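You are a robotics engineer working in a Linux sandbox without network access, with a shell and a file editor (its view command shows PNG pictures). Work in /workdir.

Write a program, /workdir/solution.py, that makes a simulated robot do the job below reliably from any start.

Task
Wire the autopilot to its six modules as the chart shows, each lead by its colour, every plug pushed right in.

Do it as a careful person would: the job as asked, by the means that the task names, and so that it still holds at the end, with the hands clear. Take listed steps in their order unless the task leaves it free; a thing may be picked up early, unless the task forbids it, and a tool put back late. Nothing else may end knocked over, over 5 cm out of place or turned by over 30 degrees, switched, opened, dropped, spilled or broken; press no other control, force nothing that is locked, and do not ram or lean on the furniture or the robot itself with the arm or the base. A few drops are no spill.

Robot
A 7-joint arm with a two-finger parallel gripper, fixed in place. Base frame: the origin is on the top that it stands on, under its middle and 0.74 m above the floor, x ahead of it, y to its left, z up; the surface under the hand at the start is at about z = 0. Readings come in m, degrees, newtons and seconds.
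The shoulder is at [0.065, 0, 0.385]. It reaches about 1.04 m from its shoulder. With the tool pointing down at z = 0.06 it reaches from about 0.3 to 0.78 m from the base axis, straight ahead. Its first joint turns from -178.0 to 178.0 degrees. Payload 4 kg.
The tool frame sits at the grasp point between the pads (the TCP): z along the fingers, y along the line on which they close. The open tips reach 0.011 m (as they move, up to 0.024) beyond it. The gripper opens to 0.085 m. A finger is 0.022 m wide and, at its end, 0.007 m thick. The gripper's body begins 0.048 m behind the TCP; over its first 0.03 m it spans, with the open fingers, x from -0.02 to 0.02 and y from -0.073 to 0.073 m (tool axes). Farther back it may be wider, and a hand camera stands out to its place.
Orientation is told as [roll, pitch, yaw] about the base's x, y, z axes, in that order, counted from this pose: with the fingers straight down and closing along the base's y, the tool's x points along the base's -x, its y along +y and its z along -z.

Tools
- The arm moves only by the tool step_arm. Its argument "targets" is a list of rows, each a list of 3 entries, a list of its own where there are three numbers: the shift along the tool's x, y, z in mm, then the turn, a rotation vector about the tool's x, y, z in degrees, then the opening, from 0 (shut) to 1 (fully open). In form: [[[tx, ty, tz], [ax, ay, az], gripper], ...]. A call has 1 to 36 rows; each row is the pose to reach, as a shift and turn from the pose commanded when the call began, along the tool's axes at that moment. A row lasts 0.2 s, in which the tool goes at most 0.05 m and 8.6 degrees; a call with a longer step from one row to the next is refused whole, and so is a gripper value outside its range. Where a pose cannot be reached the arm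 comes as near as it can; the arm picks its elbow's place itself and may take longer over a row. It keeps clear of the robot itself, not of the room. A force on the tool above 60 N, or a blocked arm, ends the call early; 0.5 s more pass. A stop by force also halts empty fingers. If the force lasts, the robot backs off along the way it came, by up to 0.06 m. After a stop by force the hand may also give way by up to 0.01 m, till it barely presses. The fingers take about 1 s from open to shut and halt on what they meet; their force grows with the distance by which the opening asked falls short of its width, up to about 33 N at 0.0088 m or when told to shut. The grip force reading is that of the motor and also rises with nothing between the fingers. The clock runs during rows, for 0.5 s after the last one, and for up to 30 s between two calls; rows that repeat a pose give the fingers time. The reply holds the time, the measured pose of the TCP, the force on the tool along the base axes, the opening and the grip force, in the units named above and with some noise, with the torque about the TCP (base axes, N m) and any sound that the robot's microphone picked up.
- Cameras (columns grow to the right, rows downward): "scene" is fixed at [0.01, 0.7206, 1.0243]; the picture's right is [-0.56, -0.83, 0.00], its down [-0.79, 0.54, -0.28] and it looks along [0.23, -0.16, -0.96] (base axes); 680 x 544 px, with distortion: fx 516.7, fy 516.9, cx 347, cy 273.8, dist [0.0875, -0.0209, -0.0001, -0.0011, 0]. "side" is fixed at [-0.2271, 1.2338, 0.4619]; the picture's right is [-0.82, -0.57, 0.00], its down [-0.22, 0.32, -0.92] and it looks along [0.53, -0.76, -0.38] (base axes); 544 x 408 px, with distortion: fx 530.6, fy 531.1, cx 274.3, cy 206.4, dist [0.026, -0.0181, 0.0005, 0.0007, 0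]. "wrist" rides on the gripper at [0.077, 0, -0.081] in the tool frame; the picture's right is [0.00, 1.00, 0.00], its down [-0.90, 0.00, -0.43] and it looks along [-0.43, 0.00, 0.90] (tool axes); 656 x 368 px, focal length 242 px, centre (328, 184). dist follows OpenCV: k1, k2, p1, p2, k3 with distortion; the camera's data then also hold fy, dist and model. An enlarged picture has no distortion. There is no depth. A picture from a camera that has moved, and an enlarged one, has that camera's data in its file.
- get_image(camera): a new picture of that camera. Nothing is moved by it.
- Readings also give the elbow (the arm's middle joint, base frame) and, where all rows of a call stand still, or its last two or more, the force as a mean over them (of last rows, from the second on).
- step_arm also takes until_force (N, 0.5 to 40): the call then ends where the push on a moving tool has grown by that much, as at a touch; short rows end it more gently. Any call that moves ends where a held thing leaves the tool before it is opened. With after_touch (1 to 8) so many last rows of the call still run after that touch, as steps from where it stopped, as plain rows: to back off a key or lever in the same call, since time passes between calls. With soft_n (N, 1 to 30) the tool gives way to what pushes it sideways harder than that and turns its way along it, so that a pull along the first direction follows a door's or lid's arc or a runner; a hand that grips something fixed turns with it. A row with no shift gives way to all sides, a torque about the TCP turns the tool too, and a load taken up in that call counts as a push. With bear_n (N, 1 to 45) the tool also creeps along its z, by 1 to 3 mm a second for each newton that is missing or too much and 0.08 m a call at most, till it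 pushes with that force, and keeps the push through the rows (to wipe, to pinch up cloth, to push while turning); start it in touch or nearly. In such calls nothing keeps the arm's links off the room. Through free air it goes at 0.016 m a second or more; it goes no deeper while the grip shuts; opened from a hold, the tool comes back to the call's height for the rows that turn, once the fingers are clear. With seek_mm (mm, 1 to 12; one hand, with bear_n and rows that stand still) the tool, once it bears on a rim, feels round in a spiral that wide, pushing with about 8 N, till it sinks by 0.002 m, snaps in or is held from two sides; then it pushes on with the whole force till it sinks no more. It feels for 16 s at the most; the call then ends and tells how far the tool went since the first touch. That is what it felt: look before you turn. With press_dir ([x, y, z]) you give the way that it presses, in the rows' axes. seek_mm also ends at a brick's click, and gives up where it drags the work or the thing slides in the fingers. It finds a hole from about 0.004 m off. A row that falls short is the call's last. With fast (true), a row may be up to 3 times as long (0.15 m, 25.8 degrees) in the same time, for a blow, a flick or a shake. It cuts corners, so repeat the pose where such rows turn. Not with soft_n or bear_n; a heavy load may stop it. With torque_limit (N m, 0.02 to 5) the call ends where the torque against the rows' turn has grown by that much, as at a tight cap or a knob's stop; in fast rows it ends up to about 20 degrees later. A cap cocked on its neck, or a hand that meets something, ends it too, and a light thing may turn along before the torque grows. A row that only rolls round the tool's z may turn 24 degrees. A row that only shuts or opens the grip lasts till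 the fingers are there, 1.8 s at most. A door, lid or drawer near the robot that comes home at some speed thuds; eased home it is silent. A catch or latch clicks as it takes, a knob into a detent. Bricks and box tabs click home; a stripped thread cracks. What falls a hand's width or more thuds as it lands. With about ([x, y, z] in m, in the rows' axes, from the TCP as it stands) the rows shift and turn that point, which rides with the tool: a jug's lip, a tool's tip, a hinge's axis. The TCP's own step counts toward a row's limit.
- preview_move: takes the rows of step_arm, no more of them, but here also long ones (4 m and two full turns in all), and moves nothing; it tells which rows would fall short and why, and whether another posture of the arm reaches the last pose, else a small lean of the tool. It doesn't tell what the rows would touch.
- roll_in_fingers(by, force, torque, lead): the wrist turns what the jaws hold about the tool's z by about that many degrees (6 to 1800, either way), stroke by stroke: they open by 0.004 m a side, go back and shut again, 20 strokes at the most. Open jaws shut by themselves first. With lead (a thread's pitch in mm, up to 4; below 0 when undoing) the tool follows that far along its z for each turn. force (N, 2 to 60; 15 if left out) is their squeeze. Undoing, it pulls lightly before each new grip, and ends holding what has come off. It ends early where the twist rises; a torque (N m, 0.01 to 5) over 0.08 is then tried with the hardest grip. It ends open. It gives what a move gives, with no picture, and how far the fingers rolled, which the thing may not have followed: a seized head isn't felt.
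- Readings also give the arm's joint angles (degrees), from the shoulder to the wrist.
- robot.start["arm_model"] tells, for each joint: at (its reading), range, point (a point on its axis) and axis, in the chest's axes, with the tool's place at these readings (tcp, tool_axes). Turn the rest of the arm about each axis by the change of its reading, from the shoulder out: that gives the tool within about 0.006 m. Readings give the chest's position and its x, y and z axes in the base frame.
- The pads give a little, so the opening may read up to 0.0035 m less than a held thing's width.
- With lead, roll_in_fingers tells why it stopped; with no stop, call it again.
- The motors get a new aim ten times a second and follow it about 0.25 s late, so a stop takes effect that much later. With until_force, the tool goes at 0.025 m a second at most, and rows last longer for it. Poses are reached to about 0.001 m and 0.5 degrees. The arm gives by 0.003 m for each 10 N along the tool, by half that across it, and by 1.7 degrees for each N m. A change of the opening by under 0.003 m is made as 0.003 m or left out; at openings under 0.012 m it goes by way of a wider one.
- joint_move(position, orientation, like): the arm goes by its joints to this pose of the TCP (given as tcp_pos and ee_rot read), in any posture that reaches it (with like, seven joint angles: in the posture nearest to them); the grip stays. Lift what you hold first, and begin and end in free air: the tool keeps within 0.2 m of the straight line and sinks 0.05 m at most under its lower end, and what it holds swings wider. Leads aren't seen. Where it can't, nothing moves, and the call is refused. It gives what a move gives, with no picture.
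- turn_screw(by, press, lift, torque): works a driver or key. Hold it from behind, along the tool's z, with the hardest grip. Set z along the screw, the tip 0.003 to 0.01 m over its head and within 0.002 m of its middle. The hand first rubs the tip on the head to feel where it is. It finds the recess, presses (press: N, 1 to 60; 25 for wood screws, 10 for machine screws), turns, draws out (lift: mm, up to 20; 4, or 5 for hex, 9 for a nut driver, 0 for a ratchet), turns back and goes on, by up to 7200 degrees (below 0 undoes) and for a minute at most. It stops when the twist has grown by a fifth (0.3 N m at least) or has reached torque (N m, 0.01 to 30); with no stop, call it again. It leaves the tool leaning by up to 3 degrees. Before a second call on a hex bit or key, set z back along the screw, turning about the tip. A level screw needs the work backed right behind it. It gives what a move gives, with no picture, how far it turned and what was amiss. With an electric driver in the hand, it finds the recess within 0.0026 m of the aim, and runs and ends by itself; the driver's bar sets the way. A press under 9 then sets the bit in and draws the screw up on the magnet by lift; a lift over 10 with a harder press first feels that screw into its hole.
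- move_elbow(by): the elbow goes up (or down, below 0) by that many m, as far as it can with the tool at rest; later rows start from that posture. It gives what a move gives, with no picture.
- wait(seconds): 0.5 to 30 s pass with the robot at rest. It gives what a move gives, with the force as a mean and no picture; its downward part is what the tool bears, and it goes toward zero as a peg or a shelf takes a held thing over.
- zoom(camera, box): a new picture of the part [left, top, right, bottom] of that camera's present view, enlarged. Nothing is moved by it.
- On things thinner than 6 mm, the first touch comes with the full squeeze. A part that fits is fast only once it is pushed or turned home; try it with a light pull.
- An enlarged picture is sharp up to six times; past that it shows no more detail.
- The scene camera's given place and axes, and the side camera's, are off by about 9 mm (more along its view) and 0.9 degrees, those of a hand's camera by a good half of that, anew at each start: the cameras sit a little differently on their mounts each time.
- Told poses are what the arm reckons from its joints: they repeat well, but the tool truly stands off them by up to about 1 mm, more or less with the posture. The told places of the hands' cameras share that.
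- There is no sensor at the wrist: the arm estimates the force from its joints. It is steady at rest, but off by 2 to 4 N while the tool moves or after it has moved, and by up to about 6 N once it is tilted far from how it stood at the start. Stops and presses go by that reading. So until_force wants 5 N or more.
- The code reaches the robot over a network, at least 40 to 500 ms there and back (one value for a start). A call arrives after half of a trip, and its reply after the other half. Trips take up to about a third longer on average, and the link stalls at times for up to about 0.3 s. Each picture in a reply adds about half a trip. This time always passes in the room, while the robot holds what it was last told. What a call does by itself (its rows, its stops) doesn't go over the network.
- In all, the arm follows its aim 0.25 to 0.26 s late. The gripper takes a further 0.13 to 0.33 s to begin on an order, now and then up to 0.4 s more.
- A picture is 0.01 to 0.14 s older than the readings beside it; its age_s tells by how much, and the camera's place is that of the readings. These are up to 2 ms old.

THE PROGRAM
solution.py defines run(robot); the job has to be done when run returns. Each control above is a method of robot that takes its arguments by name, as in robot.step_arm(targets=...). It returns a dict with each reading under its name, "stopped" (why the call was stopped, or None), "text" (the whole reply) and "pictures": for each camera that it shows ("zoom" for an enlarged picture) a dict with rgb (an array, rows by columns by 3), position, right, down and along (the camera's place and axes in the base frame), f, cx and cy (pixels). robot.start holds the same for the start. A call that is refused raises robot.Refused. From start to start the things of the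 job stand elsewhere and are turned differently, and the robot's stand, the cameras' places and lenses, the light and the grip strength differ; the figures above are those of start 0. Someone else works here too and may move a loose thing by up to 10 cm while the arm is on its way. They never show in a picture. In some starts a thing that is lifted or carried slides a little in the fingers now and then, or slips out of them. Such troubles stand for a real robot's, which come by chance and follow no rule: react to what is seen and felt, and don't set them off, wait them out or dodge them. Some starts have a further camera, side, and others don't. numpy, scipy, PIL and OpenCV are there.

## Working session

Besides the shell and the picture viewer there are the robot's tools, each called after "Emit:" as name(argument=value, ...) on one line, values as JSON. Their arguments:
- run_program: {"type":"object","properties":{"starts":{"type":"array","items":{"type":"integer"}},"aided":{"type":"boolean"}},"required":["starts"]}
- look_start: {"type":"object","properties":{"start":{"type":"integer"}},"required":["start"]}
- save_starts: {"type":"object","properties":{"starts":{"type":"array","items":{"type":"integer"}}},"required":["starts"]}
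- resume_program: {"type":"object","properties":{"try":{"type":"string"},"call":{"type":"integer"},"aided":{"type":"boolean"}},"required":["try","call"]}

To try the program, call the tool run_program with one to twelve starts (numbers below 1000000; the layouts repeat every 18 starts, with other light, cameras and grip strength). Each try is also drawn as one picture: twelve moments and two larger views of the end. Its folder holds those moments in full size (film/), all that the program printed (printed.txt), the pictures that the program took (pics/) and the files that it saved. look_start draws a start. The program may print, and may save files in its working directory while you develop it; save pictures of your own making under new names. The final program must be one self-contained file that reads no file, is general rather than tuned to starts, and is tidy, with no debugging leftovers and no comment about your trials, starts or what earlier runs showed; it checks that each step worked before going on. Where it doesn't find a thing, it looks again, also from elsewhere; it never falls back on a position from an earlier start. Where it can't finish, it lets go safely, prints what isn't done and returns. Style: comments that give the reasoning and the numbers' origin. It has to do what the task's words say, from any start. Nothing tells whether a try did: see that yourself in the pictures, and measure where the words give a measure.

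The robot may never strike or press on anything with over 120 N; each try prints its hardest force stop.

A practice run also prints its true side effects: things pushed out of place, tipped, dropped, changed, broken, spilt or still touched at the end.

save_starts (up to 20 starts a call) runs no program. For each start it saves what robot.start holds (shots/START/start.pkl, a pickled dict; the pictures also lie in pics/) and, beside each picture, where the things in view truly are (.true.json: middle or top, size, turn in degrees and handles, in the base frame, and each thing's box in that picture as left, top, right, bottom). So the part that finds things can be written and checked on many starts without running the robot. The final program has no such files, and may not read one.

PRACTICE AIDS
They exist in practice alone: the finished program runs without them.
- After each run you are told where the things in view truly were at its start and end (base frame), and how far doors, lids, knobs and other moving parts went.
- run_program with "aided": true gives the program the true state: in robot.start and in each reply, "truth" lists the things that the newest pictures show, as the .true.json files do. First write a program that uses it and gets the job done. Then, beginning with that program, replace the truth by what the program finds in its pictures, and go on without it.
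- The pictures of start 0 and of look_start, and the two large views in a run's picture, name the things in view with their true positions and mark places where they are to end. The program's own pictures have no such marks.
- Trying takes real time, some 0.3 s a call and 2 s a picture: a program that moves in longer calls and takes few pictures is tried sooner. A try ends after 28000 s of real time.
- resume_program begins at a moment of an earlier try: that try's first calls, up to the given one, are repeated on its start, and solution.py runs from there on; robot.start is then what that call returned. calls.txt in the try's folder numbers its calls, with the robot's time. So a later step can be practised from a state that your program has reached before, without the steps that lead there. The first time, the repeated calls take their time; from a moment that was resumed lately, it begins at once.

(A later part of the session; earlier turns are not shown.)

```bash
cd /workdir && ls && wc -l src/*.py && cat src/e_job.py
```

```text
__pycache__
build.sh
dev
pics
runs
shots
solution.py
src
start0
tmp
  326 src/a_core.py
  166 src/b_rig.py
  218 src/c_plug.py
   53 src/d_chart.py
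  587 src/e_job.py
 1350 total


# ------------------------------------------------------------------ getting about

# Heights are those of the TCP over the sockets.
OVER_ALL = 110.0        # the tips clear the whole rig
HANGING = 300.0         # a whole lead, 250 mm long, does
ANTENNA = vec(-2.0, 150.0, 48.0)
RIG_SCORE = 0.42        # with its shadows and labels the rig scores 0.55 to 0.8
OPEN = 22.0             # 4 mm of play on either side of a plug, and 3 mm to the next one


class Bench:
    """What is known of the work place, and the ways through it."""

    def __init__(self, robot):
        self.robot = robot
        self.arm = Arm(robot)
        self.eye = Eye(robot, self.arm)
        self.level = SOCKET_HEIGHT
        self.calibrated = False
        self.rig = None
        self.chart = None

    def socket(self, name):
        return self.rig * SOCKETS[name]

    def above(self, place, heading, height):
        """A hand pose over a place, clear of the robot, the antenna and the chart."""
        out = (place - self.arm.shoulder)[:2]
        place = vec(*self.arm.shoulder[:2] + out * max(1.0, 280.0 / np.linalg.norm(out)), 0.0)
        if self.rig is not None and np.hypot(*(self.rig.local(place) - ANTENNA)[:2]) < 70.0:
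            height = max(height, ANTENNA[2] + TIP + 10.0)
        if self.chart is not None:
            x, y, _ = self.chart.local(place)
            if x < 300.0 and abs(y) < CHART_HALF_WIDTH + 100.0:
                # The 45 mm leave room for the camera, if that is turned to the sheet.
                height = max(height, min((x + 45.0) / np.tan(np.radians(CHART_LEAN)), CHART_TOP + 45.0))
        return self.arm.within_reach(Pose(place + (self.level + height) * UP, attitude(heading)))

    def travel(self, goal, opening=OPEN):
        """Up, across and down."""
        here = self.arm.pose
        heights = [max(pose.place[2] - self.level, OVER_ALL) for pose in (here, goal)]
        path = [self.above(here.place, here.heading, heights[0])]
        if np.linalg.norm(goal.place - here.place) > 400.0:
            # Half way the straight line might pass too near the robot.
            path.append(self.above((here.place + goal.place) / 2, goal.heading, max(heights)))
        path.append(self.above(goal.place, goal.heading, heights[1]))
        self.arm.go(*path, goal, opening=opening)

    def over_rig(self, x, y, height, heading=0.0):
        return self.above(self.rig.at([x, y, 0]), self.rig.heading + heading, height)

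    def rig_guesses(self):
        """Where the rig may be: where it was, or where the cameras show it from here or all round."""
        if self.rig is not None:
            yield self.rig
        for about in (None, 0, 45, 90, -45, -90):
            if about is not None:
                # High up and near the robot, neither the chart nor a wall is in the way.
                self.travel(self.above(self.arm.shoulder + attitude(about) @ vec(330, 0, 0), about, 380.0))
            guess, score = search_rig([self.eye.look("scene"), self.eye.look()], SCENE_LOOKS,
                                      vec(300, 0, 0), 700, np.arange(0, 360, 4), 6.0)
            log("guess", pr(guess), score)  # DBG
            if score > RIG_SCORE:
                yield guess

    def find_rig(self):
        for guess in self.rig_guesses():
            # At this height the tips also clear the chart.
            self.travel(self.above(guess.at([-20, 0, 0]), guess.heading, CHART_TOP + 45.0))
            rig, score = search_rig([self.eye.look()], RIG_LOOKS, guess.place, 150,
                                    guess.heading + np.arange(-30, 31), 3.0)
            log("coarse", pr(rig), score)  # DBG
            if score < RIG_SCORE:
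                continue
            # This search is good to some 5 mm and 3 degrees; within that nothing has moved.
            if (self.calibrated and np.linalg.norm((rig.place - self.rig.place)[:2]) < 8.0
                    and abs(wrap(rig.heading - self.rig.heading)) < 4.5):
                return
            self.rig = Pose([*rig.place[:2], self.level], rig.axes)
            if self.survey():
                return
        raise Trouble("the rig is nowhere to be seen")

    def survey(self):
        """Measure the rig by its sockets and, the first time, the camera's mount with it.

        Near and far pictures part the mount's turn from its shift, wide apart ones give
        its roll, and a quarter turn of the hand parts it from the rig's own place.
        """
        side = 1 if self.arm.reading["joint angles"][6] < 0 else -1
        shots = []
        for x, y, height, heading, middle in ((30, 0, 220, 0, (87, 0)), (90, 75, 75, 0, (87, 40)),
                                              (90, -75, 75, 0, (87, -40)), (15, 0, 60, 0, (87, 0)),
                                              (-10, 95 * side, 85, 90 * side, (-10, 117 * side))):
            self.arm.go(self.over_rig(x, y, height, heading), opening=45.0)
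            view = self.eye.zoom(self.rig.at([*middle, 0]), 200)
            # The ports are 29 mm apart, so a search of 13 mm can't take one for the next.
            seen = sightings(view, self.rig, 13.0)
            if not (shots or self.calibrated or len(seen) >= 4):
                return False    # the hand goes no lower over something that may not be the rig
            if seen:
                shots.append((view, seen))
                if self.calibrated:
                    self.rig = readjust(shots, self.rig)
                else:
                    self.rig, self.eye.error = adjust(shots, self.rig, self.eye.error)
            log(list(seen), pr(self.rig), self.eye.error)  # DBG
        if self.calibrated:
            return bool(shots)
        if len(shots) < 4 or shots[-1][0] is not view:
            return False
        self.level = self.feel_plate() - PLATE_Z
        self.rig, self.eye.error = adjust(shots, self.rig, self.eye.error, self.level)
        # The fingers' seam ties the camera to the grip, sideways, where it matters most.
        self.arm.grip(0.0)
        view = self.eye.zoom(self.arm.pose.at(SEAM), 50)
        hand = self.eye.hand(view)
        pixel = find_seam(view, hand)
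        dump("seam", view=vd(view), hand=pd(hand), read=pd(self.arm.pose))  # DBG
        log("seam", pixel is not None and misfit(view, hand.at(SEAM)[None], pixel), self.eye.error)  # DBG
        if pixel is not None:
            self.rig, self.eye.error = adjust(shots, self.rig, self.eye.error, self.level,
                                              (view, hand.at(SEAM), pixel))
        log("rig", pr(self.rig), self.eye.error, self.level)  # DBG
        self.calibrated = True
        return True

    def feel_plate(self):
        """The plate's height by touch, which pictures give only to a centimetre."""
        over = Pose(self.rig.at([0, 0, PLATE_Z + TIP + 20]), attitude(self.arm.pose.heading))
        self.arm.go(over.raised(60), over, opening=20.0)
        if self.arm.move(over.raised(-45), pace=1.0, until_force=5):
            raise Trouble("the plate was not felt")
        height = self.arm.pose.place[2] - TIP
        self.arm.go(over.raised(30))
        return height

    def read_wiring(self):
        for x, y, height in ((170, 0, 320), (140, 60, 350), (140, -60, 350), (90, 0, 400)):
            self.travel(self.over_rig(x, y, height), opening=FULL_OPENING)
            view = self.eye.look()
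            foot = find_chart(view, self.rig)
            wiring = read_chart(view, foot)
            log("chart", pr(self.rig.inverse() * foot), wiring and list(wiring.values()))  # DBG
            dump("chart", view=vd(view), rig=pd(self.rig))  # DBG
            if wiring:
                self.chart = foot
                return wiring
        raise Trouble("the chart can't be read")


# ------------------------------------------------------------------ the job

# The plug in the hand's frame. The tips stay 1.3 mm above its underside, and the
# fingers' front edge 4 mm behind the body's, clear of the socket.
GRIP = Pose([5.0, 0.0, -20.3], np.eye(3))
PINCH = Pose([22.0, 0.0, -20.0], np.eye(3))   # the same when held by the cable behind its cone
PUSH = 16.0             # newtons: the latch takes about 11, and the plate slides from about 25
LOW = 45.0              # a height at which a held plug clears the modules
IN_SIGHT = [-34, 0, 22]  # with the nose here, the camera sees its socket just beyond it
SURE = 0.35             # in an enlargement a plug's likeness is up to 0.7, bare plate's up to 0.3


def inward(name):
    """1 if the middle of the plate is to a socket's left, else -1."""
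    return np.sign(SOCKETS[name].local([0, 0, 0])[1])


class Job(Bench):
    def __init__(self, robot):
        super().__init__(robot)
        self.wiring = {}      # socket -> the colour that belongs in it
        self.seated = set()   # sockets whose plug is home
        self.lying = {}       # colour -> where a loose plug of it was left
        self.missed = []      # places at which a plug could not be gripped
        self.held = None      # the pose of the plug in the hand

    def home(self, name):
        """The pose of a plug that is right in."""
        return self.socket(name).shifted(-BODY[0])

    def begun(self, name, plug):
        """Whether a plug's nose is in a socket."""
        x, y, z = self.socket(name).local(plug.at([NOSE_TIP, 0, 0]))
        return 1.0 < x < 10.0 and np.hypot(y, z) < 3.0

    def in_socket(self, plug):
        return any(self.begun(name, plug) for name in SOCKETS)

    def on_plate(self, points):
        x, y, _ = np.moveaxis(self.rig.local(points), -1, 0)
        return (abs(x - 20) < 115) & (abs(y) < 165)

    def parking(self, colour):
        """Where a lead's free end is laid: on the mat behind the plate, in reach of its port."""
        port = next(name for name in PORTS if self.wiring[name] == colour)
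        return self.socket(port) * Pose([-220, 88 * inward(port), 0], attitude(180 - 33 * inward(port)))

    # ---- finding a plug

    def spot(self, view, colour, place, half):
        """Plugs in a picture, on the mat or the plate and outside what stands there."""
        steps = np.arange(-half, half, 1.25)
        points = grid(Pose(place, np.eye(3)), steps, steps)
        points[..., 2] = self.level + np.where(self.on_plate(points), PLATE_Z, MAT_Z) + 2 * BODY[2]
        x, y, _ = np.moveaxis(self.rig.local(points), -1, 0)
        taken = (abs(x - 110) < 28) & (abs(y) < 96) | (abs(x + 10) < 80) & (abs(abs(y) - 139) < 26)
        # The mat, and the 130 mm round it to which a lead may have been moved or may reach.
        taken |= (abs(x + 35) > 295) | (abs(y) > 480)
        x, y, _ = np.moveaxis(self.chart.local(points), -1, 0)
        taken |= (x > -10) & (abs(y) < CHART_HALF_WIDTH + 10)
        for name in self.seated:
            if self.wiring[name] == colour:
                taken |= np.linalg.norm((points - self.home(name).place)[..., :2], axis=-1) < 13
        found = spot_plugs(view, colour, points, ~taken)
        log("spot", colour, half, [(round(s, 2), pr(self.rig.inverse() * p).round()) for s, p in found if s > 0.1])  # DBG
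        dump("spot", view=vd(view), colour=colour, place=place, half=half, rig=pd(self.rig), chart=pd(self.chart), seated=set(self.seated))  # DBG
        return found

    def spot_near(self, colour, place, across):
        place = vec(*place[:2], self.level + MAT_Z + BODY[2])
        found = self.spot(self.eye.zoom(place, across), colour, place, across / 2)
        return [(score, plug) for score, plug in found if score > 0.25]

    def misses(self, plug):
        return sum(np.linalg.norm(plug.place - place) < 15.0 for place in self.missed)

    def awkwardness(self, plug):
        """Leaning the hand is bad, and so is crowding the rig, the robot or the chart."""
        out = np.linalg.norm((plug.place - self.arm.shoulder)[:2])
        x, y, _ = self.chart.local(plug.place)
        by_chart = max(0.0, x + 45.0) if abs(y) < CHART_HALF_WIDTH + 100.0 else 0.0
        return (max(0.0, out - 700.0) + 3 * max(0.0, 330.0 - out) + 5 * by_chart
                + 30 * self.on_plate(plug.place) + 3 * max(0.0, plug.tilt - 12.0)
                + 100 * self.misses(plug) + 0.03 * abs(wrap(plug.heading - self.rig.heading)))

    def hints(self, colour, count):
        """Poses at which loose plugs of a colour are seen; there are `count` of them."""
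        left = self.lying.pop(colour, None)
        if left is not None and self.in_socket(left):
            yield left
        if left is not None:
            self.travel(self.above(left.at([40, 0, 0]), left.heading, OVER_ALL))
            yield from (plug for _, plug in self.spot_near(colour, left.place, 260)[:1])
        for x, y, heading in ((10, 0, 0), (-60, 0, 0), (0, 220, 0), (0, -220, 0), (-100, 0, 180)):
            self.travel(self.over_rig(x, y, 250.0, heading))
            found = []
            for score, plug in self.spot(self.eye.look(), colour, self.rig.at([x, y, 0]), 480):
                if score > 0.1 and sum(seen[0] > SURE for seen in found) < count:
                    found += [near for near in self.spot_near(colour, plug.place, 150)
                              if all(np.linalg.norm(near[1].place - seen[1].place) > 10 for seen in found)]
            found.sort(key=lambda seen: self.awkwardness(seen[1]) + 1000 * max(0.0, SURE - seen[0]))
            yield from (plug for _, plug in found)

    def measure(self, colour, guess):
        """A plug's exact pose from two close pictures, or None; a third may stand in for one."""
        poses = [self.above(guess.upright.at([10, side, 0]), guess.heading, 55.0) for side in (55, -55, 0)]
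        poses[:2] = sorted(poses[:2], key=lambda pose: np.linalg.norm(pose.place - self.arm.pose.place))
        views, plug = [], None
        for pose, go in zip(poses, (self.travel, self.arm.go, self.arm.go)):
            if plug is None:
                go(pose)
                views.append(self.eye.zoom(guess.place, 80))
                if len(views) > 1:
                    plug = triangulate_plug(views, guess, colour, self.in_socket(guess))
        dump("plug", views=[vd(v) for v in views], colour=colour, guess=pd(guess), plug=pd(plug or guess))  # DBG
        if plug is None:
            return None
        log("plug", colour, pr(self.rig.inverse() * plug), plug.tilt)  # DBG
        # The pictures give its height to about 1 mm; what it rests on gives it better.
        ray = plug.place - np.mean([view.camera.place for view in views], 0)
        for ground in (self.level + MAT_Z, self.level + PLATE_Z):
            if abs(ground - underside(plug)) < 2.2:
                return Pose(plug.place + ray * (ground - underside(plug)) / ray[2], plug.axes)
        return plug

    def locate(self, colour, count):
        for hint in self.hints(colour, count):
< truncated lines 299-316 >
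...d.append(plug.place)
        arm.go(hand.shifted(z=50), hand.shifted(z=22), opening=opening, pace=25.0)
        if arm.move(hand.shifted(z=3), pace=4.0, until_force=8):
            arm.move(hand, pace=3.0)
        elif hand.local(arm.pose.place)[2] > 6.0:
            raise Trouble("there is no room for the fingers beside the plug")
        held = arm.pose.inverse() * plug
        width = arm.grip(0.0)
        log("grip", width, "lean", hand.tilt, pr(held), arm.force)  # DBG
        return width, Pose(held.place * [1, 0, 1], turn(held.rotvec * [1, 1, 0]))

    def gripping(self, plug):
        """The hand's pose for a plug; on the plate the tips stay above the cables there."""
        held = GRIP.raised(-2.0 * self.on_plate(plug.place))
        return self.arm.within_reach(plug * held.inverse(), held.place)

    def pick(self, plug):
        """Grip a plug by its sides."""
        width, held = self.close_on(plug, self.gripping(plug), OPEN, 1.5)
        # Held askew by a leaning hand, the 14 mm body reads up to 2 mm wider.
        if not 12.0 < width < 16.5:
            raise Trouble("the fingers did not close on the plug's sides")
        self.held, self.missed = held, []

    def pinch(self, plug):
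        """Grip a plug by its cable, which works at any lean or roll."""
        cable = Pose(plug.at([-PINCH.place[0], 0, 0]), attitude(plug.heading))
        hand = self.arm.within_reach(cable.raised(-PINCH.place[2] - 1.0), [0, 0, PINCH.place[2]])
        width, _ = self.close_on(plug, hand, 14.0, 0.5)
        # The pads sink round the cable, which then reads 1.1 to 2.4 mm.
        if not 0.6 < width < 7.0:
            raise Trouble("the fingers did not close on the cable")
        self.held, self.missed = PINCH, []

    def tip_over(self, plug):
        """Topple a plug that lies on its side, with a finger that rises as it sweeps across."""
        hand = plug.upright.raised(underside(plug) + BODY[1] + TIP - plug.place[2])
        side = -1 if plug.axes[:, 2] @ hand.axes[:, 1] > 0 else 1
        self.missed.append(plug.place)
        self.arm.go(hand.raised(40), hand.raised(15), opening=OPEN, pace=25.0)
        if self.arm.move(hand, pace=4.0, until_force=8):
            self.arm.move(hand.shifted(0, 19 * side, 6), pace=3.0, until_force=8)

    def way_to_take(self, plug):
        """The best way of dealing with a loose plug that has not just failed."""
        if plug.tilt > 28.0:
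            # Following the plug, the gripper's body would come down on the rig.
            has_room = not self.on_plate(plug.place) and self.arm.reaches(plug.upright.raised(TIP))
            ways = [self.tip_over, self.pinch] if has_room else [self.pinch]
        elif (plug.inverse() * self.gripping(plug)).tilt > 10.0:
            # At the edge of the arm's reach the fingers don't lie flat on a plug's sides.
            ways = [self.pinch, self.pick]
        else:
            ways = [self.pick, self.pinch]
        return ways[self.misses(plug) % len(ways)]

    def let_go(self):
        self.held = None
        self.arm.grip(max(OPEN, self.arm.width + 4.0))
        here = self.arm.pose
        self.arm.move(here.shifted(z=12), here.shifted(z=45), pace=15.0)

    def put_down(self, colour, alone):
        """Lay down whatever is held, so that the lead can be taken up afresh from the free mat.

        A loose lead has its other end there already; else this end is carried there.
        """
        arm = self.arm
        if self.held is not None:
            self.lying[colour] = arm.pose * self.held
        if self.held is not None and arm.width > 0.6 and not self.in_socket(self.lying[colour]):
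            self.lying[colour] = parking = self.parking(colour)
            here = arm.pose
            low = self.above(here.place, here.heading, LOW)
            arm.move(low, pace=15.0)
            if not alone:
                low = self.above(parking.at([-self.held.place[0], 0, 0]), parking.heading, LOW)
                arm.move(low, pace=5.0, until_force=12)
            arm.move(arm.commanded.raised(TABLE_Z + TIP - LOW), pace=4.0, until_force=5)
        self.let_go()

    # ---- carrying and plugging

    def nose(self, name):
        """Where the held plug's tip is in a socket's frame; at home x is 7 mm."""
        return self.socket(name).local((self.arm.pose * self.held).at([NOSE_TIP, 0, 0]))

    def aimed(self, name, nose, pitch=0.0):
        """The hand's pose that puts the tip there, in line with the socket or pitched down."""
        tip = self.held.shifted(NOSE_TIP)
        return self.arm.within_reach(self.socket(name) * Pose(nose, turn([0, pitch, 0])) * tip.inverse(), tip.place)

    def bring_lead(self, name):
        """Carry a whole lead so that its far end comes to lie on the free mat behind the plate."""
        here, socket = self.arm.pose, self.socket(name)
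        # To the socket's inner side neither fingers nor cable hide it from the camera.
        end = socket.shifted(-7 - self.held.place[0], 24 * inward(name), 80)
        # Moving back over the lead while rising peels it off without dragging it.
        self.arm.go(*(self.above(here.at([-back, 0, 0]), here.heading, height)
                      for back, height in ((5, 40), (30, 110), (90, 200), (130, HANGING))), pace=30.0)
        # The far plug is set down and then drawn forward, which topples it flat. The slant
        # keeps it on the mat, which is too short for the lead straight behind a port.
        line = Pose(end.place, attitude(end.heading - 20 * inward(name)))
        path = [self.above(line.at([-back, 0, 0]), line.heading, height)
                for back, height in ((170, HANGING), (170, 225), (120, 185), (60, 135), (18, 95))]
        self.arm.go(path[0], pace=30.0)
        self.arm.go(*path[1:], end, pace=14.0)

    def bring_end(self, name, other):
        """Carry the free end of a lead so that the slack ends up behind the plug."""
        here, socket, anchor = self.arm.pose, self.socket(name), self.socket(other).at([-20, 0, 0])
        # Of the 212 mm of cable, the more is to spare, the longer the straight run-up.
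        spare = 200.0 - np.linalg.norm(socket.at([-20, 0, 0]) - anchor)
        run_up = socket.at([-NOSE_TIP - 25.0 - 0.6 * spare, 0, 0])
        self.arm.go(self.above(here.place + 0.03 * (anchor - here.place), here.heading, 25.0),
                    self.above(here.place + 0.08 * (anchor - here.place), here.heading, LOW),
                    self.above(here.place + 0.4 * (run_up - here.place), socket.heading, LOW),
                    self.above(run_up, socket.heading, LOW),
                    self.aimed(name, IN_SIGHT), pace=18.0)

    def check_grip(self):
        """Look how the plug sits in the fingers now."""
        view = self.eye.zoom((self.arm.pose * self.held).at([3, 0, 0]), 70)
        hand = self.eye.hand(view)
        plug, support = fit_held_plug(view, hand * self.held)
        now = hand.inverse() * plug
        log("held", "w", self.arm.width, pr(self.held), "->", pr(now), support)  # DBG
        dump("held", view=vd(view), hand=pd(hand), held=pd(self.held), plug=pd(plug))  # DBG
        if self.arm.width < 12.0:
            raise Trouble("the plug has slipped out")
        roll, pitch, _ = now.rotvec
        # Farther back, or pitched more, the fingers would meet the socket before the plug is home.
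        if not 1.5 < now.place[0] < 11.0 or abs(pitch) > 10.0:
            raise Trouble("the plug has slid in the fingers")
        # Smaller angles than these are within the picture's error.
        self.held = Pose(now.place, turn([roll * (abs(roll) > 5.0), pitch * (abs(pitch) > 4.5), 0.0]))

    def check_socket(self, name):
        """Look where the socket is now: the plate is loose, and creeps under the pushes."""
        here = self.arm.commanded
        for aside in (0.0, 8.0, -8.0):
            if aside:
                self.arm.go(here.shifted(y=aside))
            view = self.eye.zoom(self.socket(name).place, 110)
            shifts = {other: view.on_level(pixel, self.level) - self.socket(other).place
                      for other, pixel in sightings(view, self.rig, 7.0).items()}
            dump("aim", view=vd(view), name=name, rig=pd(self.rig))  # DBG
            log("   shifts", name, {k: (v @ self.socket(name).axes)[:2] for k, v in shifts.items()})  # DBG
            if shifts:
                shift = shifts.get(name, np.median(list(shifts.values()), 0))
                self.rig = Pose(self.rig.place + shift, self.rig.axes)
                return True
        return False

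    def push(self, name, pitch):
        """Push the held plug home. Only the latch's click counts as proof."""
        arm, way = self.arm, self.socket(name).axes[:, 0]
        def report(*a): log("push", name, *a, pr(self.socket(name).inverse() * arm.pose * self.held.shifted(NOSE_TIP)), arm.force @ self.socket(name).axes, arm.width)  # DBG
        arm.go(self.aimed(name, [-9, 0, min(0.7 * self.nose(name)[2], 28.0)]),
               self.aimed(name, [-5, 0, 5], pitch), pace=12.0)
        arm.go(self.aimed(name, [-3, 0, 0], pitch), pace=4.0)
        clicked = arm.bear([arm.commanded] * 3, way, bear_n=PUSH, seek_mm=5)
        report("seek", pitch, clicked)  # DBG
        # A plug that has wedged part way in comes free when it is rocked.
        for pitch in (-2.5, -5.5, 1.5, -8.5):
            if clicked or self.nose(name)[0] < 2.0 or arm.width < 12.0:
                break
            rows = arm.rows([self.aimed(name, self.nose(name), pitch)], 5.0)
            clicked = arm.bear(rows + rows[-1:] * 10, way, bear_n=PUSH)
            report("rock", pitch, clicked)  # DBG
        return clicked

    def draw_back(self, name):
        """Take the held plug out of a socket; even the latch lets go at about 8 N."""
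        _, y, z = nose = self.nose(name)
        self.arm.move(self.aimed(name, nose, -1.0), self.aimed(name, [-14, y, z]), pace=2.0, until_force=20)
        if self.nose(name)[0] > 0.0:
            raise Trouble("the plug is stuck in " + name)
        self.arm.go(self.aimed(name, IN_SIGHT), pace=18.0)

    def insert(self, name, trust_rig):
        # In feeling for the hole the hand gives way and tips nose down by some 4 degrees,
        # which would wedge the plug, so it starts that much up.
        for pitch in (-4.5, -7.0, -2.0):
            self.check_grip()
            if not self.check_socket(name) and not trust_rig:
                raise Trouble("the socket is not to be seen")
            if self.push(name, pitch):
                return
            self.draw_back(name)
        raise Trouble("the plug does not click into " + name)

    def connect(self, name, other, trust_rig):
        """Put a plug into one socket; `other` is the one for the lead's other end."""
        colour, alone = self.wiring[name], other not in self.seated
        plug = self.locate(colour, 2 if alone else 1)
        if self.begun(other, plug):
            name = other
        if self.begun(name, plug):
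            self.pick(plug)
            self.draw_back(name)
        else:
            take = self.way_to_take(plug)
            take(plug)
            if take == self.tip_over:
                self.lying[colour] = plug.upright
            elif alone:
                self.bring_lead(name)
            if take != self.pick:
                raise Trouble("the plug lies awkwardly, so it is laid afresh first")
            if not alone:
                self.bring_end(name, other)
        self.insert(name, trust_rig)
        self.seated.add(name)
        self.let_go()
        if alone:
            self.lying[colour] = self.parking(colour)

    def wire(self, name, other):
        for attempt in range(8):
            if name in self.seated:
                break
            try:
                # After a mishap the rig has just been found again, so a hidden socket is no bar.
                self.connect(name, other, trust_rig=attempt > 0)
            except (Trouble, self.robot.Refused) as trouble:
                print("%s: %s" % (name, trouble))
                log("TROUBLE", name, trouble)  # DBG
                self.put_down(self.wiring[name], other not in self.seated)
                self.find_rig()
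                dump("trouble", view=vd(self.eye.look()), name=name, rig=pd(self.rig))  # DBG
        return name in self.seated

    def leads(self):
        """Pairs of port and module. Those far apart come first: their cables lie flat and
        out of the way, while near pairs leave a wide loop on the plate."""
        pairs = [(port, module) for port in PORTS for module in MODULES
                 if self.wiring[port] == self.wiring[module]]
        return sorted(pairs, key=lambda pair: -np.linalg.norm(SOCKETS[pair[0]].place - SOCKETS[pair[1]].place))

    def inspect(self):
        """Measure each plug again, as a snagged cable may have drawn it out."""
        plugs = {}
        # Round the plate: along the left modules, the ports and the right modules.
        for name in sorted(self.seated, key=lambda name: -bearing(SOCKETS[name].place)):
            home = self.home(name)
            plug = self.measure(self.wiring[name], home)
            log("inspect", name, plug and pr(home.inverse() * plug))  # DBG
            if plug is not None:
                plugs[name] = plug
                continue
            # It is either hidden by cables or gone; then its socket shows empty.
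            self.travel(self.above(home.place, home.heading, 80.0))
            if find_socket(self.eye.zoom(home.place, 110), self.socket(name), 7.0) is not None:
                self.seated.remove(name)
        if plugs:
            # What they have in common is the plate's creep.
            creep = np.median([plug.place - self.home(name).place for name, plug in plugs.items()], 0)
            self.rig = Pose(self.rig.place + creep * [1, 1, 0], self.rig.axes)
        for name, plug in plugs.items():
            # The measurements scatter by 0.5 mm.
            if self.home(name).local(plug.place)[0] < -1.3:
                self.seated.remove(name)
                self.lying[self.wiring[name]] = plug
        log("depths", [self.home(name).local(plug.place)[0] for name, plug in plugs.items()], len(self.seated))  # DBG

    def wire_all(self):
        for _ in range(3):
            for port, module in self.leads():
                if self.wire(port, module):
                    self.wire(module, port)
            self.inspect()
            if len(self.seated) == len(SOCKETS):
                break
        self.travel(self.over_rig(10, 0, 200.0))


def run(robot):
    job = Job(robot)
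    hook(job)  # DBG
    try:
        job.find_rig()
        job.wiring = job.read_wiring()
        job.wire_all()
    except (Trouble, robot.Refused) as trouble:
        print("Giving up:", trouble)
        job.let_go()
    missing = [name for name in SOCKETS if name not in job.seated]
    print("Not plugged in: " + ", ".join(missing) if missing else "All twelve plugs are home.")
```

```bash
cd /workdir && cat src/a_core.py
```

```text
import copy
import itertools

import cv2
import numpy as np
from scipy.optimize import least_squares
from scipy.spatial.transform import Rotation

UP = np.array([0.0, 0.0, 1.0])


class Trouble(Exception):
    """A step did not work; the caller looks again or gives up."""


def vec(*numbers):
    return np.array(numbers, float)


def turn(rotvec):
    return Rotation.from_rotvec(rotvec, degrees=True).as_matrix()


def attitude(heading, lean=(0.0, 0.0)):
    """Axes that point to a heading and are then tipped about a level axis."""
    return turn([lean[0], lean[1], 0.0]) @ turn([0.0, 0.0, heading])


def heading_and_lean(axes):
    hinge = np.cross(UP, axes[:, 2])
    sine = np.linalg.norm(hinge)
    lean = hinge / max(sine, 1e-9) * np.degrees(np.arctan2(sine, axes[2, 2]))
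    return bearing((turn(-lean) @ axes)[:, 0]), lean[:2]


def bearing(v):
    return float(np.degrees(np.arctan2(v[1], v[0])))


def wrap(angle):
    return (angle + 180.0) % 360.0 - 180.0


def ramp(x, zero, one):
    return np.clip((x - zero) / (one - zero), 0.0, 1.0)


class Pose:
    """A place with three axes (the columns of `axes`)."""

    def __init__(self, place, axes):
        self.place, self.axes = np.array(place, float), np.array(axes, float)

    def at(self, points):
        return np.asarray(points, float) @ self.axes.T + self.place

    def local(self, points):
        return (np.asarray(points, float) - self.place) @ self.axes

    def inverse(self):
        return Pose(-self.place @ self.axes, self.axes.T)

    def __mul__(self, other):
        return Pose(self.at(other.place), self.axes @ other.axes)

    def shifted(self, x=0.0, y=0.0, z=0.0):
        return Pose(self.at([x, y, z]), self.axes)

    def raised(self, by):
        return Pose(self.place + by * UP, self.axes)

    @property
    def rotvec(self):
        return Rotation.from_matrix(self.axes).as_rotvec(degrees=True)

    @property
    def heading(self):
        return bearing(self.axes[:, 0])

    @property
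    def upright(self):
        return Pose(self.place, attitude(self.heading))

    @property
    def tilt(self):
        return float(np.degrees(np.arccos(np.clip(self.axes[2, 2], -1, 1))))


# ------------------------------------------------------------------ the arm

# The "hand" frame is the tool frame turned so that x points away from the wrist
# camera and z up along the fingers: with a plug in the grip, x is its nose.
TOOL_IN_HAND = np.diag([-1.0, 1.0, -1.0])
FULL_OPENING = 85.0
TIP = 24.0            # nearly shut finger tips reach this far past the TCP
ROW_DEGREES = 8.0     # just under the 8.6 degrees that a row may turn
MAX_ROWS = 36
GIVE = 0.65           # mm by which the hand yields to each newton across the tool


class Arm:
    def __init__(self, robot):
        self.robot = robot
        self.reading = robot.start
        self.opening = min(FULL_OPENING, self.width)
        self.commanded, self.arrivals = self.pose, 1
        model = robot.start["arm_model"]
        joints = 1000 * np.array(model["point"])
        self.shoulder = 1000 * np.array(robot.start["chest position"]) + joints[1]
        self.hand_length = np.linalg.norm(1000 * np.array(model["tcp"]) - joints[5])
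        # 8 mm short of the stretched arm leaves the elbow bent by about 17 degrees.
        self.span = (np.linalg.norm(joints[3] - joints[1])
                     + np.linalg.norm(joints[5] - joints[3]) - 8.0)

    @property
    def pose(self):
        rpy = Rotation.from_euler("xyz", self.reading["ee_rot"], degrees=True)
        return Pose(1000 * np.array(self.reading["tcp_pos"]), rpy.as_matrix())

    @property
    def width(self):
        return 1000 * self.reading["grip_width"]

    @property
    def force(self):
        return np.array(self.reading.get("mean force", self.reading["contact_force"]))

    def step(self, rows, **options):
        """One call through the hand poses `rows`. False if it was ended early."""
        start = self.commanded
        steps = [start.inverse() * row for row in rows]
        targets = [[(TOOL_IN_HAND @ step.place).tolist(), (TOOL_IN_HAND @ step.rotvec).tolist(),
                    self.opening / FULL_OPENING] for step in steps]
        self.reading = self.robot.step_arm(targets=targets, **options)
        # Rows count from the commanded pose, which no reply gives, so it is reckoned here.
        stopped, miss = self.reading["stopped"], rows[-1].inverse() * self.pose
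        if stopped and "row's line" in stopped and len(rows) > 1:
            k = min(range(1, len(rows)), key=lambda i: np.linalg.norm(rows[i].place - self.pose.place))
            line = rows[k].place - rows[k - 1].place
            share = (self.pose.place - rows[k].place) @ line / max(line @ line, 1e-9)
            self.commanded = Pose(rows[k].place + share * line, rows[k].axes)
        elif stopped:
            self.commanded, self.arrivals = self.pose, 0
        elif np.linalg.norm(self.force) > 4.5:
            self.commanded = rows[-1]
        else:
            # Free arrivals scatter about it by some 0.4 mm and 0.2 degrees: their running
            # mean keeps it true, and starts afresh after one that is far out.
            near = np.linalg.norm(miss.place) < 2.0 and np.linalg.norm(miss.rotvec) < 1.2
            self.arrivals = min(self.arrivals + 1, 5) if near else 1
            self.commanded = rows[-1] * Pose(miss.place / self.arrivals, turn(miss.rotvec / self.arrivals))
        return not stopped

    def grip(self, opening):
        self.opening = opening
        self.step([self.commanded])
        return self.width

    def bear(self, rows, way, **options):
        """Push along `way` through the rows and ease off again. True if something clicked."""
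        sprung = self.step(rows, press_dir=(TOOL_IN_HAND @ (way @ self.commanded.axes)).tolist(), **options)
        heard = str(self.reading.get("heard"))
        if sprung:
            # A push that is stopped takes its load off by itself.
            back = GIVE * max(-self.force @ way - 3.0, 0.0) * way
            self.step([Pose(self.commanded.place - back, self.commanded.axes)])
        self.commanded, self.arrivals = self.pose, 0
        return "snap" in heard + str(self.reading.get("heard"))

    def reaches(self, pose):
        wrist = pose.at([0, 0, self.hand_length]) - self.shoulder
        return np.linalg.norm(wrist) <= self.span

    def within_reach(self, pose, about=(0.0, 0.0, 0.0)):
        """A hand pose, leant towards the shoulder about one of its points as far as need be."""
        pivot = pose.at(about)
        out = pivot - self.shoulder
        hinge = vec(out[1], -out[0], 0.0) / np.hypot(out[0], out[1])
        for lean in np.arange(0.0, 50.0, 0.5):
            leaning = Pose(pivot, turn(lean * hinge) @ pose.axes).shifted(*-np.array(about))
            if self.reaches(leaning):
                break
        return leaning

    def _winding(self, place, heading, near):
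        """The heading against the bearing from the shoulder, as the last joint feels it."""
        return near + wrap(heading - bearing(place - self.shoulder) - near)

    def rows(self, goals, pace):
        """Short steps through some poses, turning the way that the last joint allows."""
        start = self.commanded
        place, (heading, lean) = start.place, heading_and_lean(start.axes)
        # The last joint reads about 180 + winding, so windings from -360 to 0 are in
        # its range; the elbow's swing adds some 25 degrees at either end.
        winding = self._winding(place, heading, self.reading["joint angles"][6] - 180.0)
        rows = []
        for goal in goals:
            to_heading, to_lean = heading_and_lean(goal.axes)
            to_winding = self._winding(goal.place, to_heading, winding)
            spare = 20.0 if abs(to_winding - winding) < 60.0 else 0.0
            if not -360.0 - spare < to_winding < spare:
                to_winding = self._winding(goal.place, to_heading, -180.0)
            swing = to_winding - winding + wrap(
                bearing(goal.place - self.shoulder) - bearing(place - self.shoulder))
            count = int(max(np.linalg.norm(goal.place - place) / pace,
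                            np.hypot(swing, np.linalg.norm(to_lean - lean)) / ROW_DEGREES)) + 1
            for t in np.arange(1, count + 1) / count:
                rows.append(Pose(place + t * (goal.place - place),
                                 attitude(heading + t * swing, lean + t * (to_lean - lean))))
            place, heading, lean, winding = goal.place, to_heading, to_lean, to_winding
        return rows

    def move(self, *goals, pace=40.0, opening=None, **options):
        """Go through the poses, `pace` mm a row. False if a force or a block ended it."""
        if opening is not None:
            self.opening = opening
        rows = self.rows(goals, pace)
        while rows:
            # A row's turn is a rotation vector, which is unambiguous below half a turn.
            count = np.cumprod([np.linalg.norm((self.commanded.inverse() * row).rotvec) < 170
                                for row in rows[:MAX_ROWS]]).sum()
            if not self.step(rows[:count], **options):
                return False
            rows = rows[count:]
        return True

    def go(self, *goals, **options):
        """A move through free air, which has to arrive."""
        for path, tolerance in ((goals, 2.5), (goals[-1:], 8.0)):
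            if not self.move(*path, **options):
                raise Trouble("the arm was stopped: %s" % self.reading["stopped"])
            if np.linalg.norm(self.pose.place - goals[-1].place) < tolerance:
                return
        raise Trouble("the arm fell short of its goal")


# ------------------------------------------------------------------ pictures

CAMERA = vec(-77.0, 0.0, 81.0)   # the wrist camera in the hand frame


class View:
    """A picture with its camera; `mount` corrects the told place and axes."""

    def __init__(self, picture, mount=None):
        self.rgb = np.asarray(picture["rgb"], np.float32)
        self.told = Pose(1000 * np.array(picture["position"]),
                         np.c_[picture["right"], picture["down"], picture["along"]])
        self.focal = vec(picture["f"], picture.get("fy", picture["f"]))
        self.centre = vec(picture["cx"], picture["cy"])
        self.dist = picture.get("dist")
        self.mount(np.zeros(6) if mount is None else mount)

    def mount(self, error):
        self.camera = self.told * Pose(error[:3], turn(error[3:]))
        return self

    def project(self, points):
        q = self.camera.local(points)
        xy = q[..., :2] / np.maximum(q[..., 2:], 1e-3)
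        if self.dist is not None:
            # Only the radial terms matter here, and they only hold inside the picture.
            r2 = np.minimum((xy ** 2).sum(-1, keepdims=True), 1.5)
            xy = xy * (1 + self.dist[0] * r2 + self.dist[1] * r2 ** 2)
        return xy * self.focal + self.centre

    def shows(self, points, margin=0.0):
        uv, size = self.project(points), self.rgb.shape[1::-1]
        return ((uv >= margin) & (uv <= np.array(size) - 1 - margin)).all(-1)

    def sample(self, points, image=None):
        """The picture at a two-dimensional array of points in the room."""
        uv = np.clip(self.project(points), -1e4, 1e4).astype(np.float32)
        return cv2.remap(self.rgb if image is None else image, uv, None, cv2.INTER_LINEAR)

    def on_level(self, pixel, z):
        """Where the ray of a pixel meets a level plane."""
        ray = self.camera.axes @ vec(*(pixel - self.centre) / self.focal, 1.0)
        return self.camera.place + ray * (z - self.camera.place[2]) / ray[2]

    def pixels_per_mm(self, point):
        return self.focal[0] / max(self.camera.local(point)[2], 50.0)

    def around(self, point, radius):
        """The part of the picture within some mm of a point; it is quicker to work on."""
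        half = int(radius * self.pixels_per_mm(point)) + 8
        u, v = np.clip(self.project(point), 0, self.rgb.shape[1::-1]).astype(int)
        left, top = max(u - half, 0), max(v - half, 0)
        part = copy.copy(self)
        part.rgb, part.centre = self.rgb[top:v + half, left:u + half], self.centre - [left, top]
        return part


def grid(pose, xs, ys):
    """Points of a pose's x-y plane, with x along the columns and y along the rows."""
    x, y = np.meshgrid(xs, ys)
    return pose.at(np.dstack([x, y, np.zeros_like(x)]))


class Eye:
    """The wrist camera, with the error of its mount once that has been measured."""

    def __init__(self, robot, arm):
        self.robot, self.arm = robot, arm
        self.error = np.zeros(6)
        first = View(robot.start["pictures"]["wrist"])
        self.whole = first
        self.in_hand = arm.pose.inverse() * first.told

    def hand(self, view):
        """The hand's pose for a picture; the camera's data are steadier than the readings."""
        return view.told * self.in_hand.inverse()

    def look(self, camera="wrist"):
        picture = self.robot.get_image(camera=camera)["pictures"][camera]
        return View(picture, self.error if camera == "wrist" else None)

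    def zoom(self, point, across):
        """An enlargement about a point, some `across` mm wide there."""
        self.whole.told = self.arm.pose * self.in_hand
        self.whole.mount(self.error)
        size = np.array(self.whole.rgb.shape[1::-1], float)
        share = np.clip(across * self.whole.pixels_per_mm(point) / size[0], 1 / 6, 1.0)
        corner = np.clip(self.whole.project(point) - share * size / 2, 0, size - share * size)
        box = [int(round(v)) for v in (*corner, *(corner + share * size))]
        return View(self.robot.zoom(camera="wrist", box=box)["pictures"]["zoom"], self.error)
```

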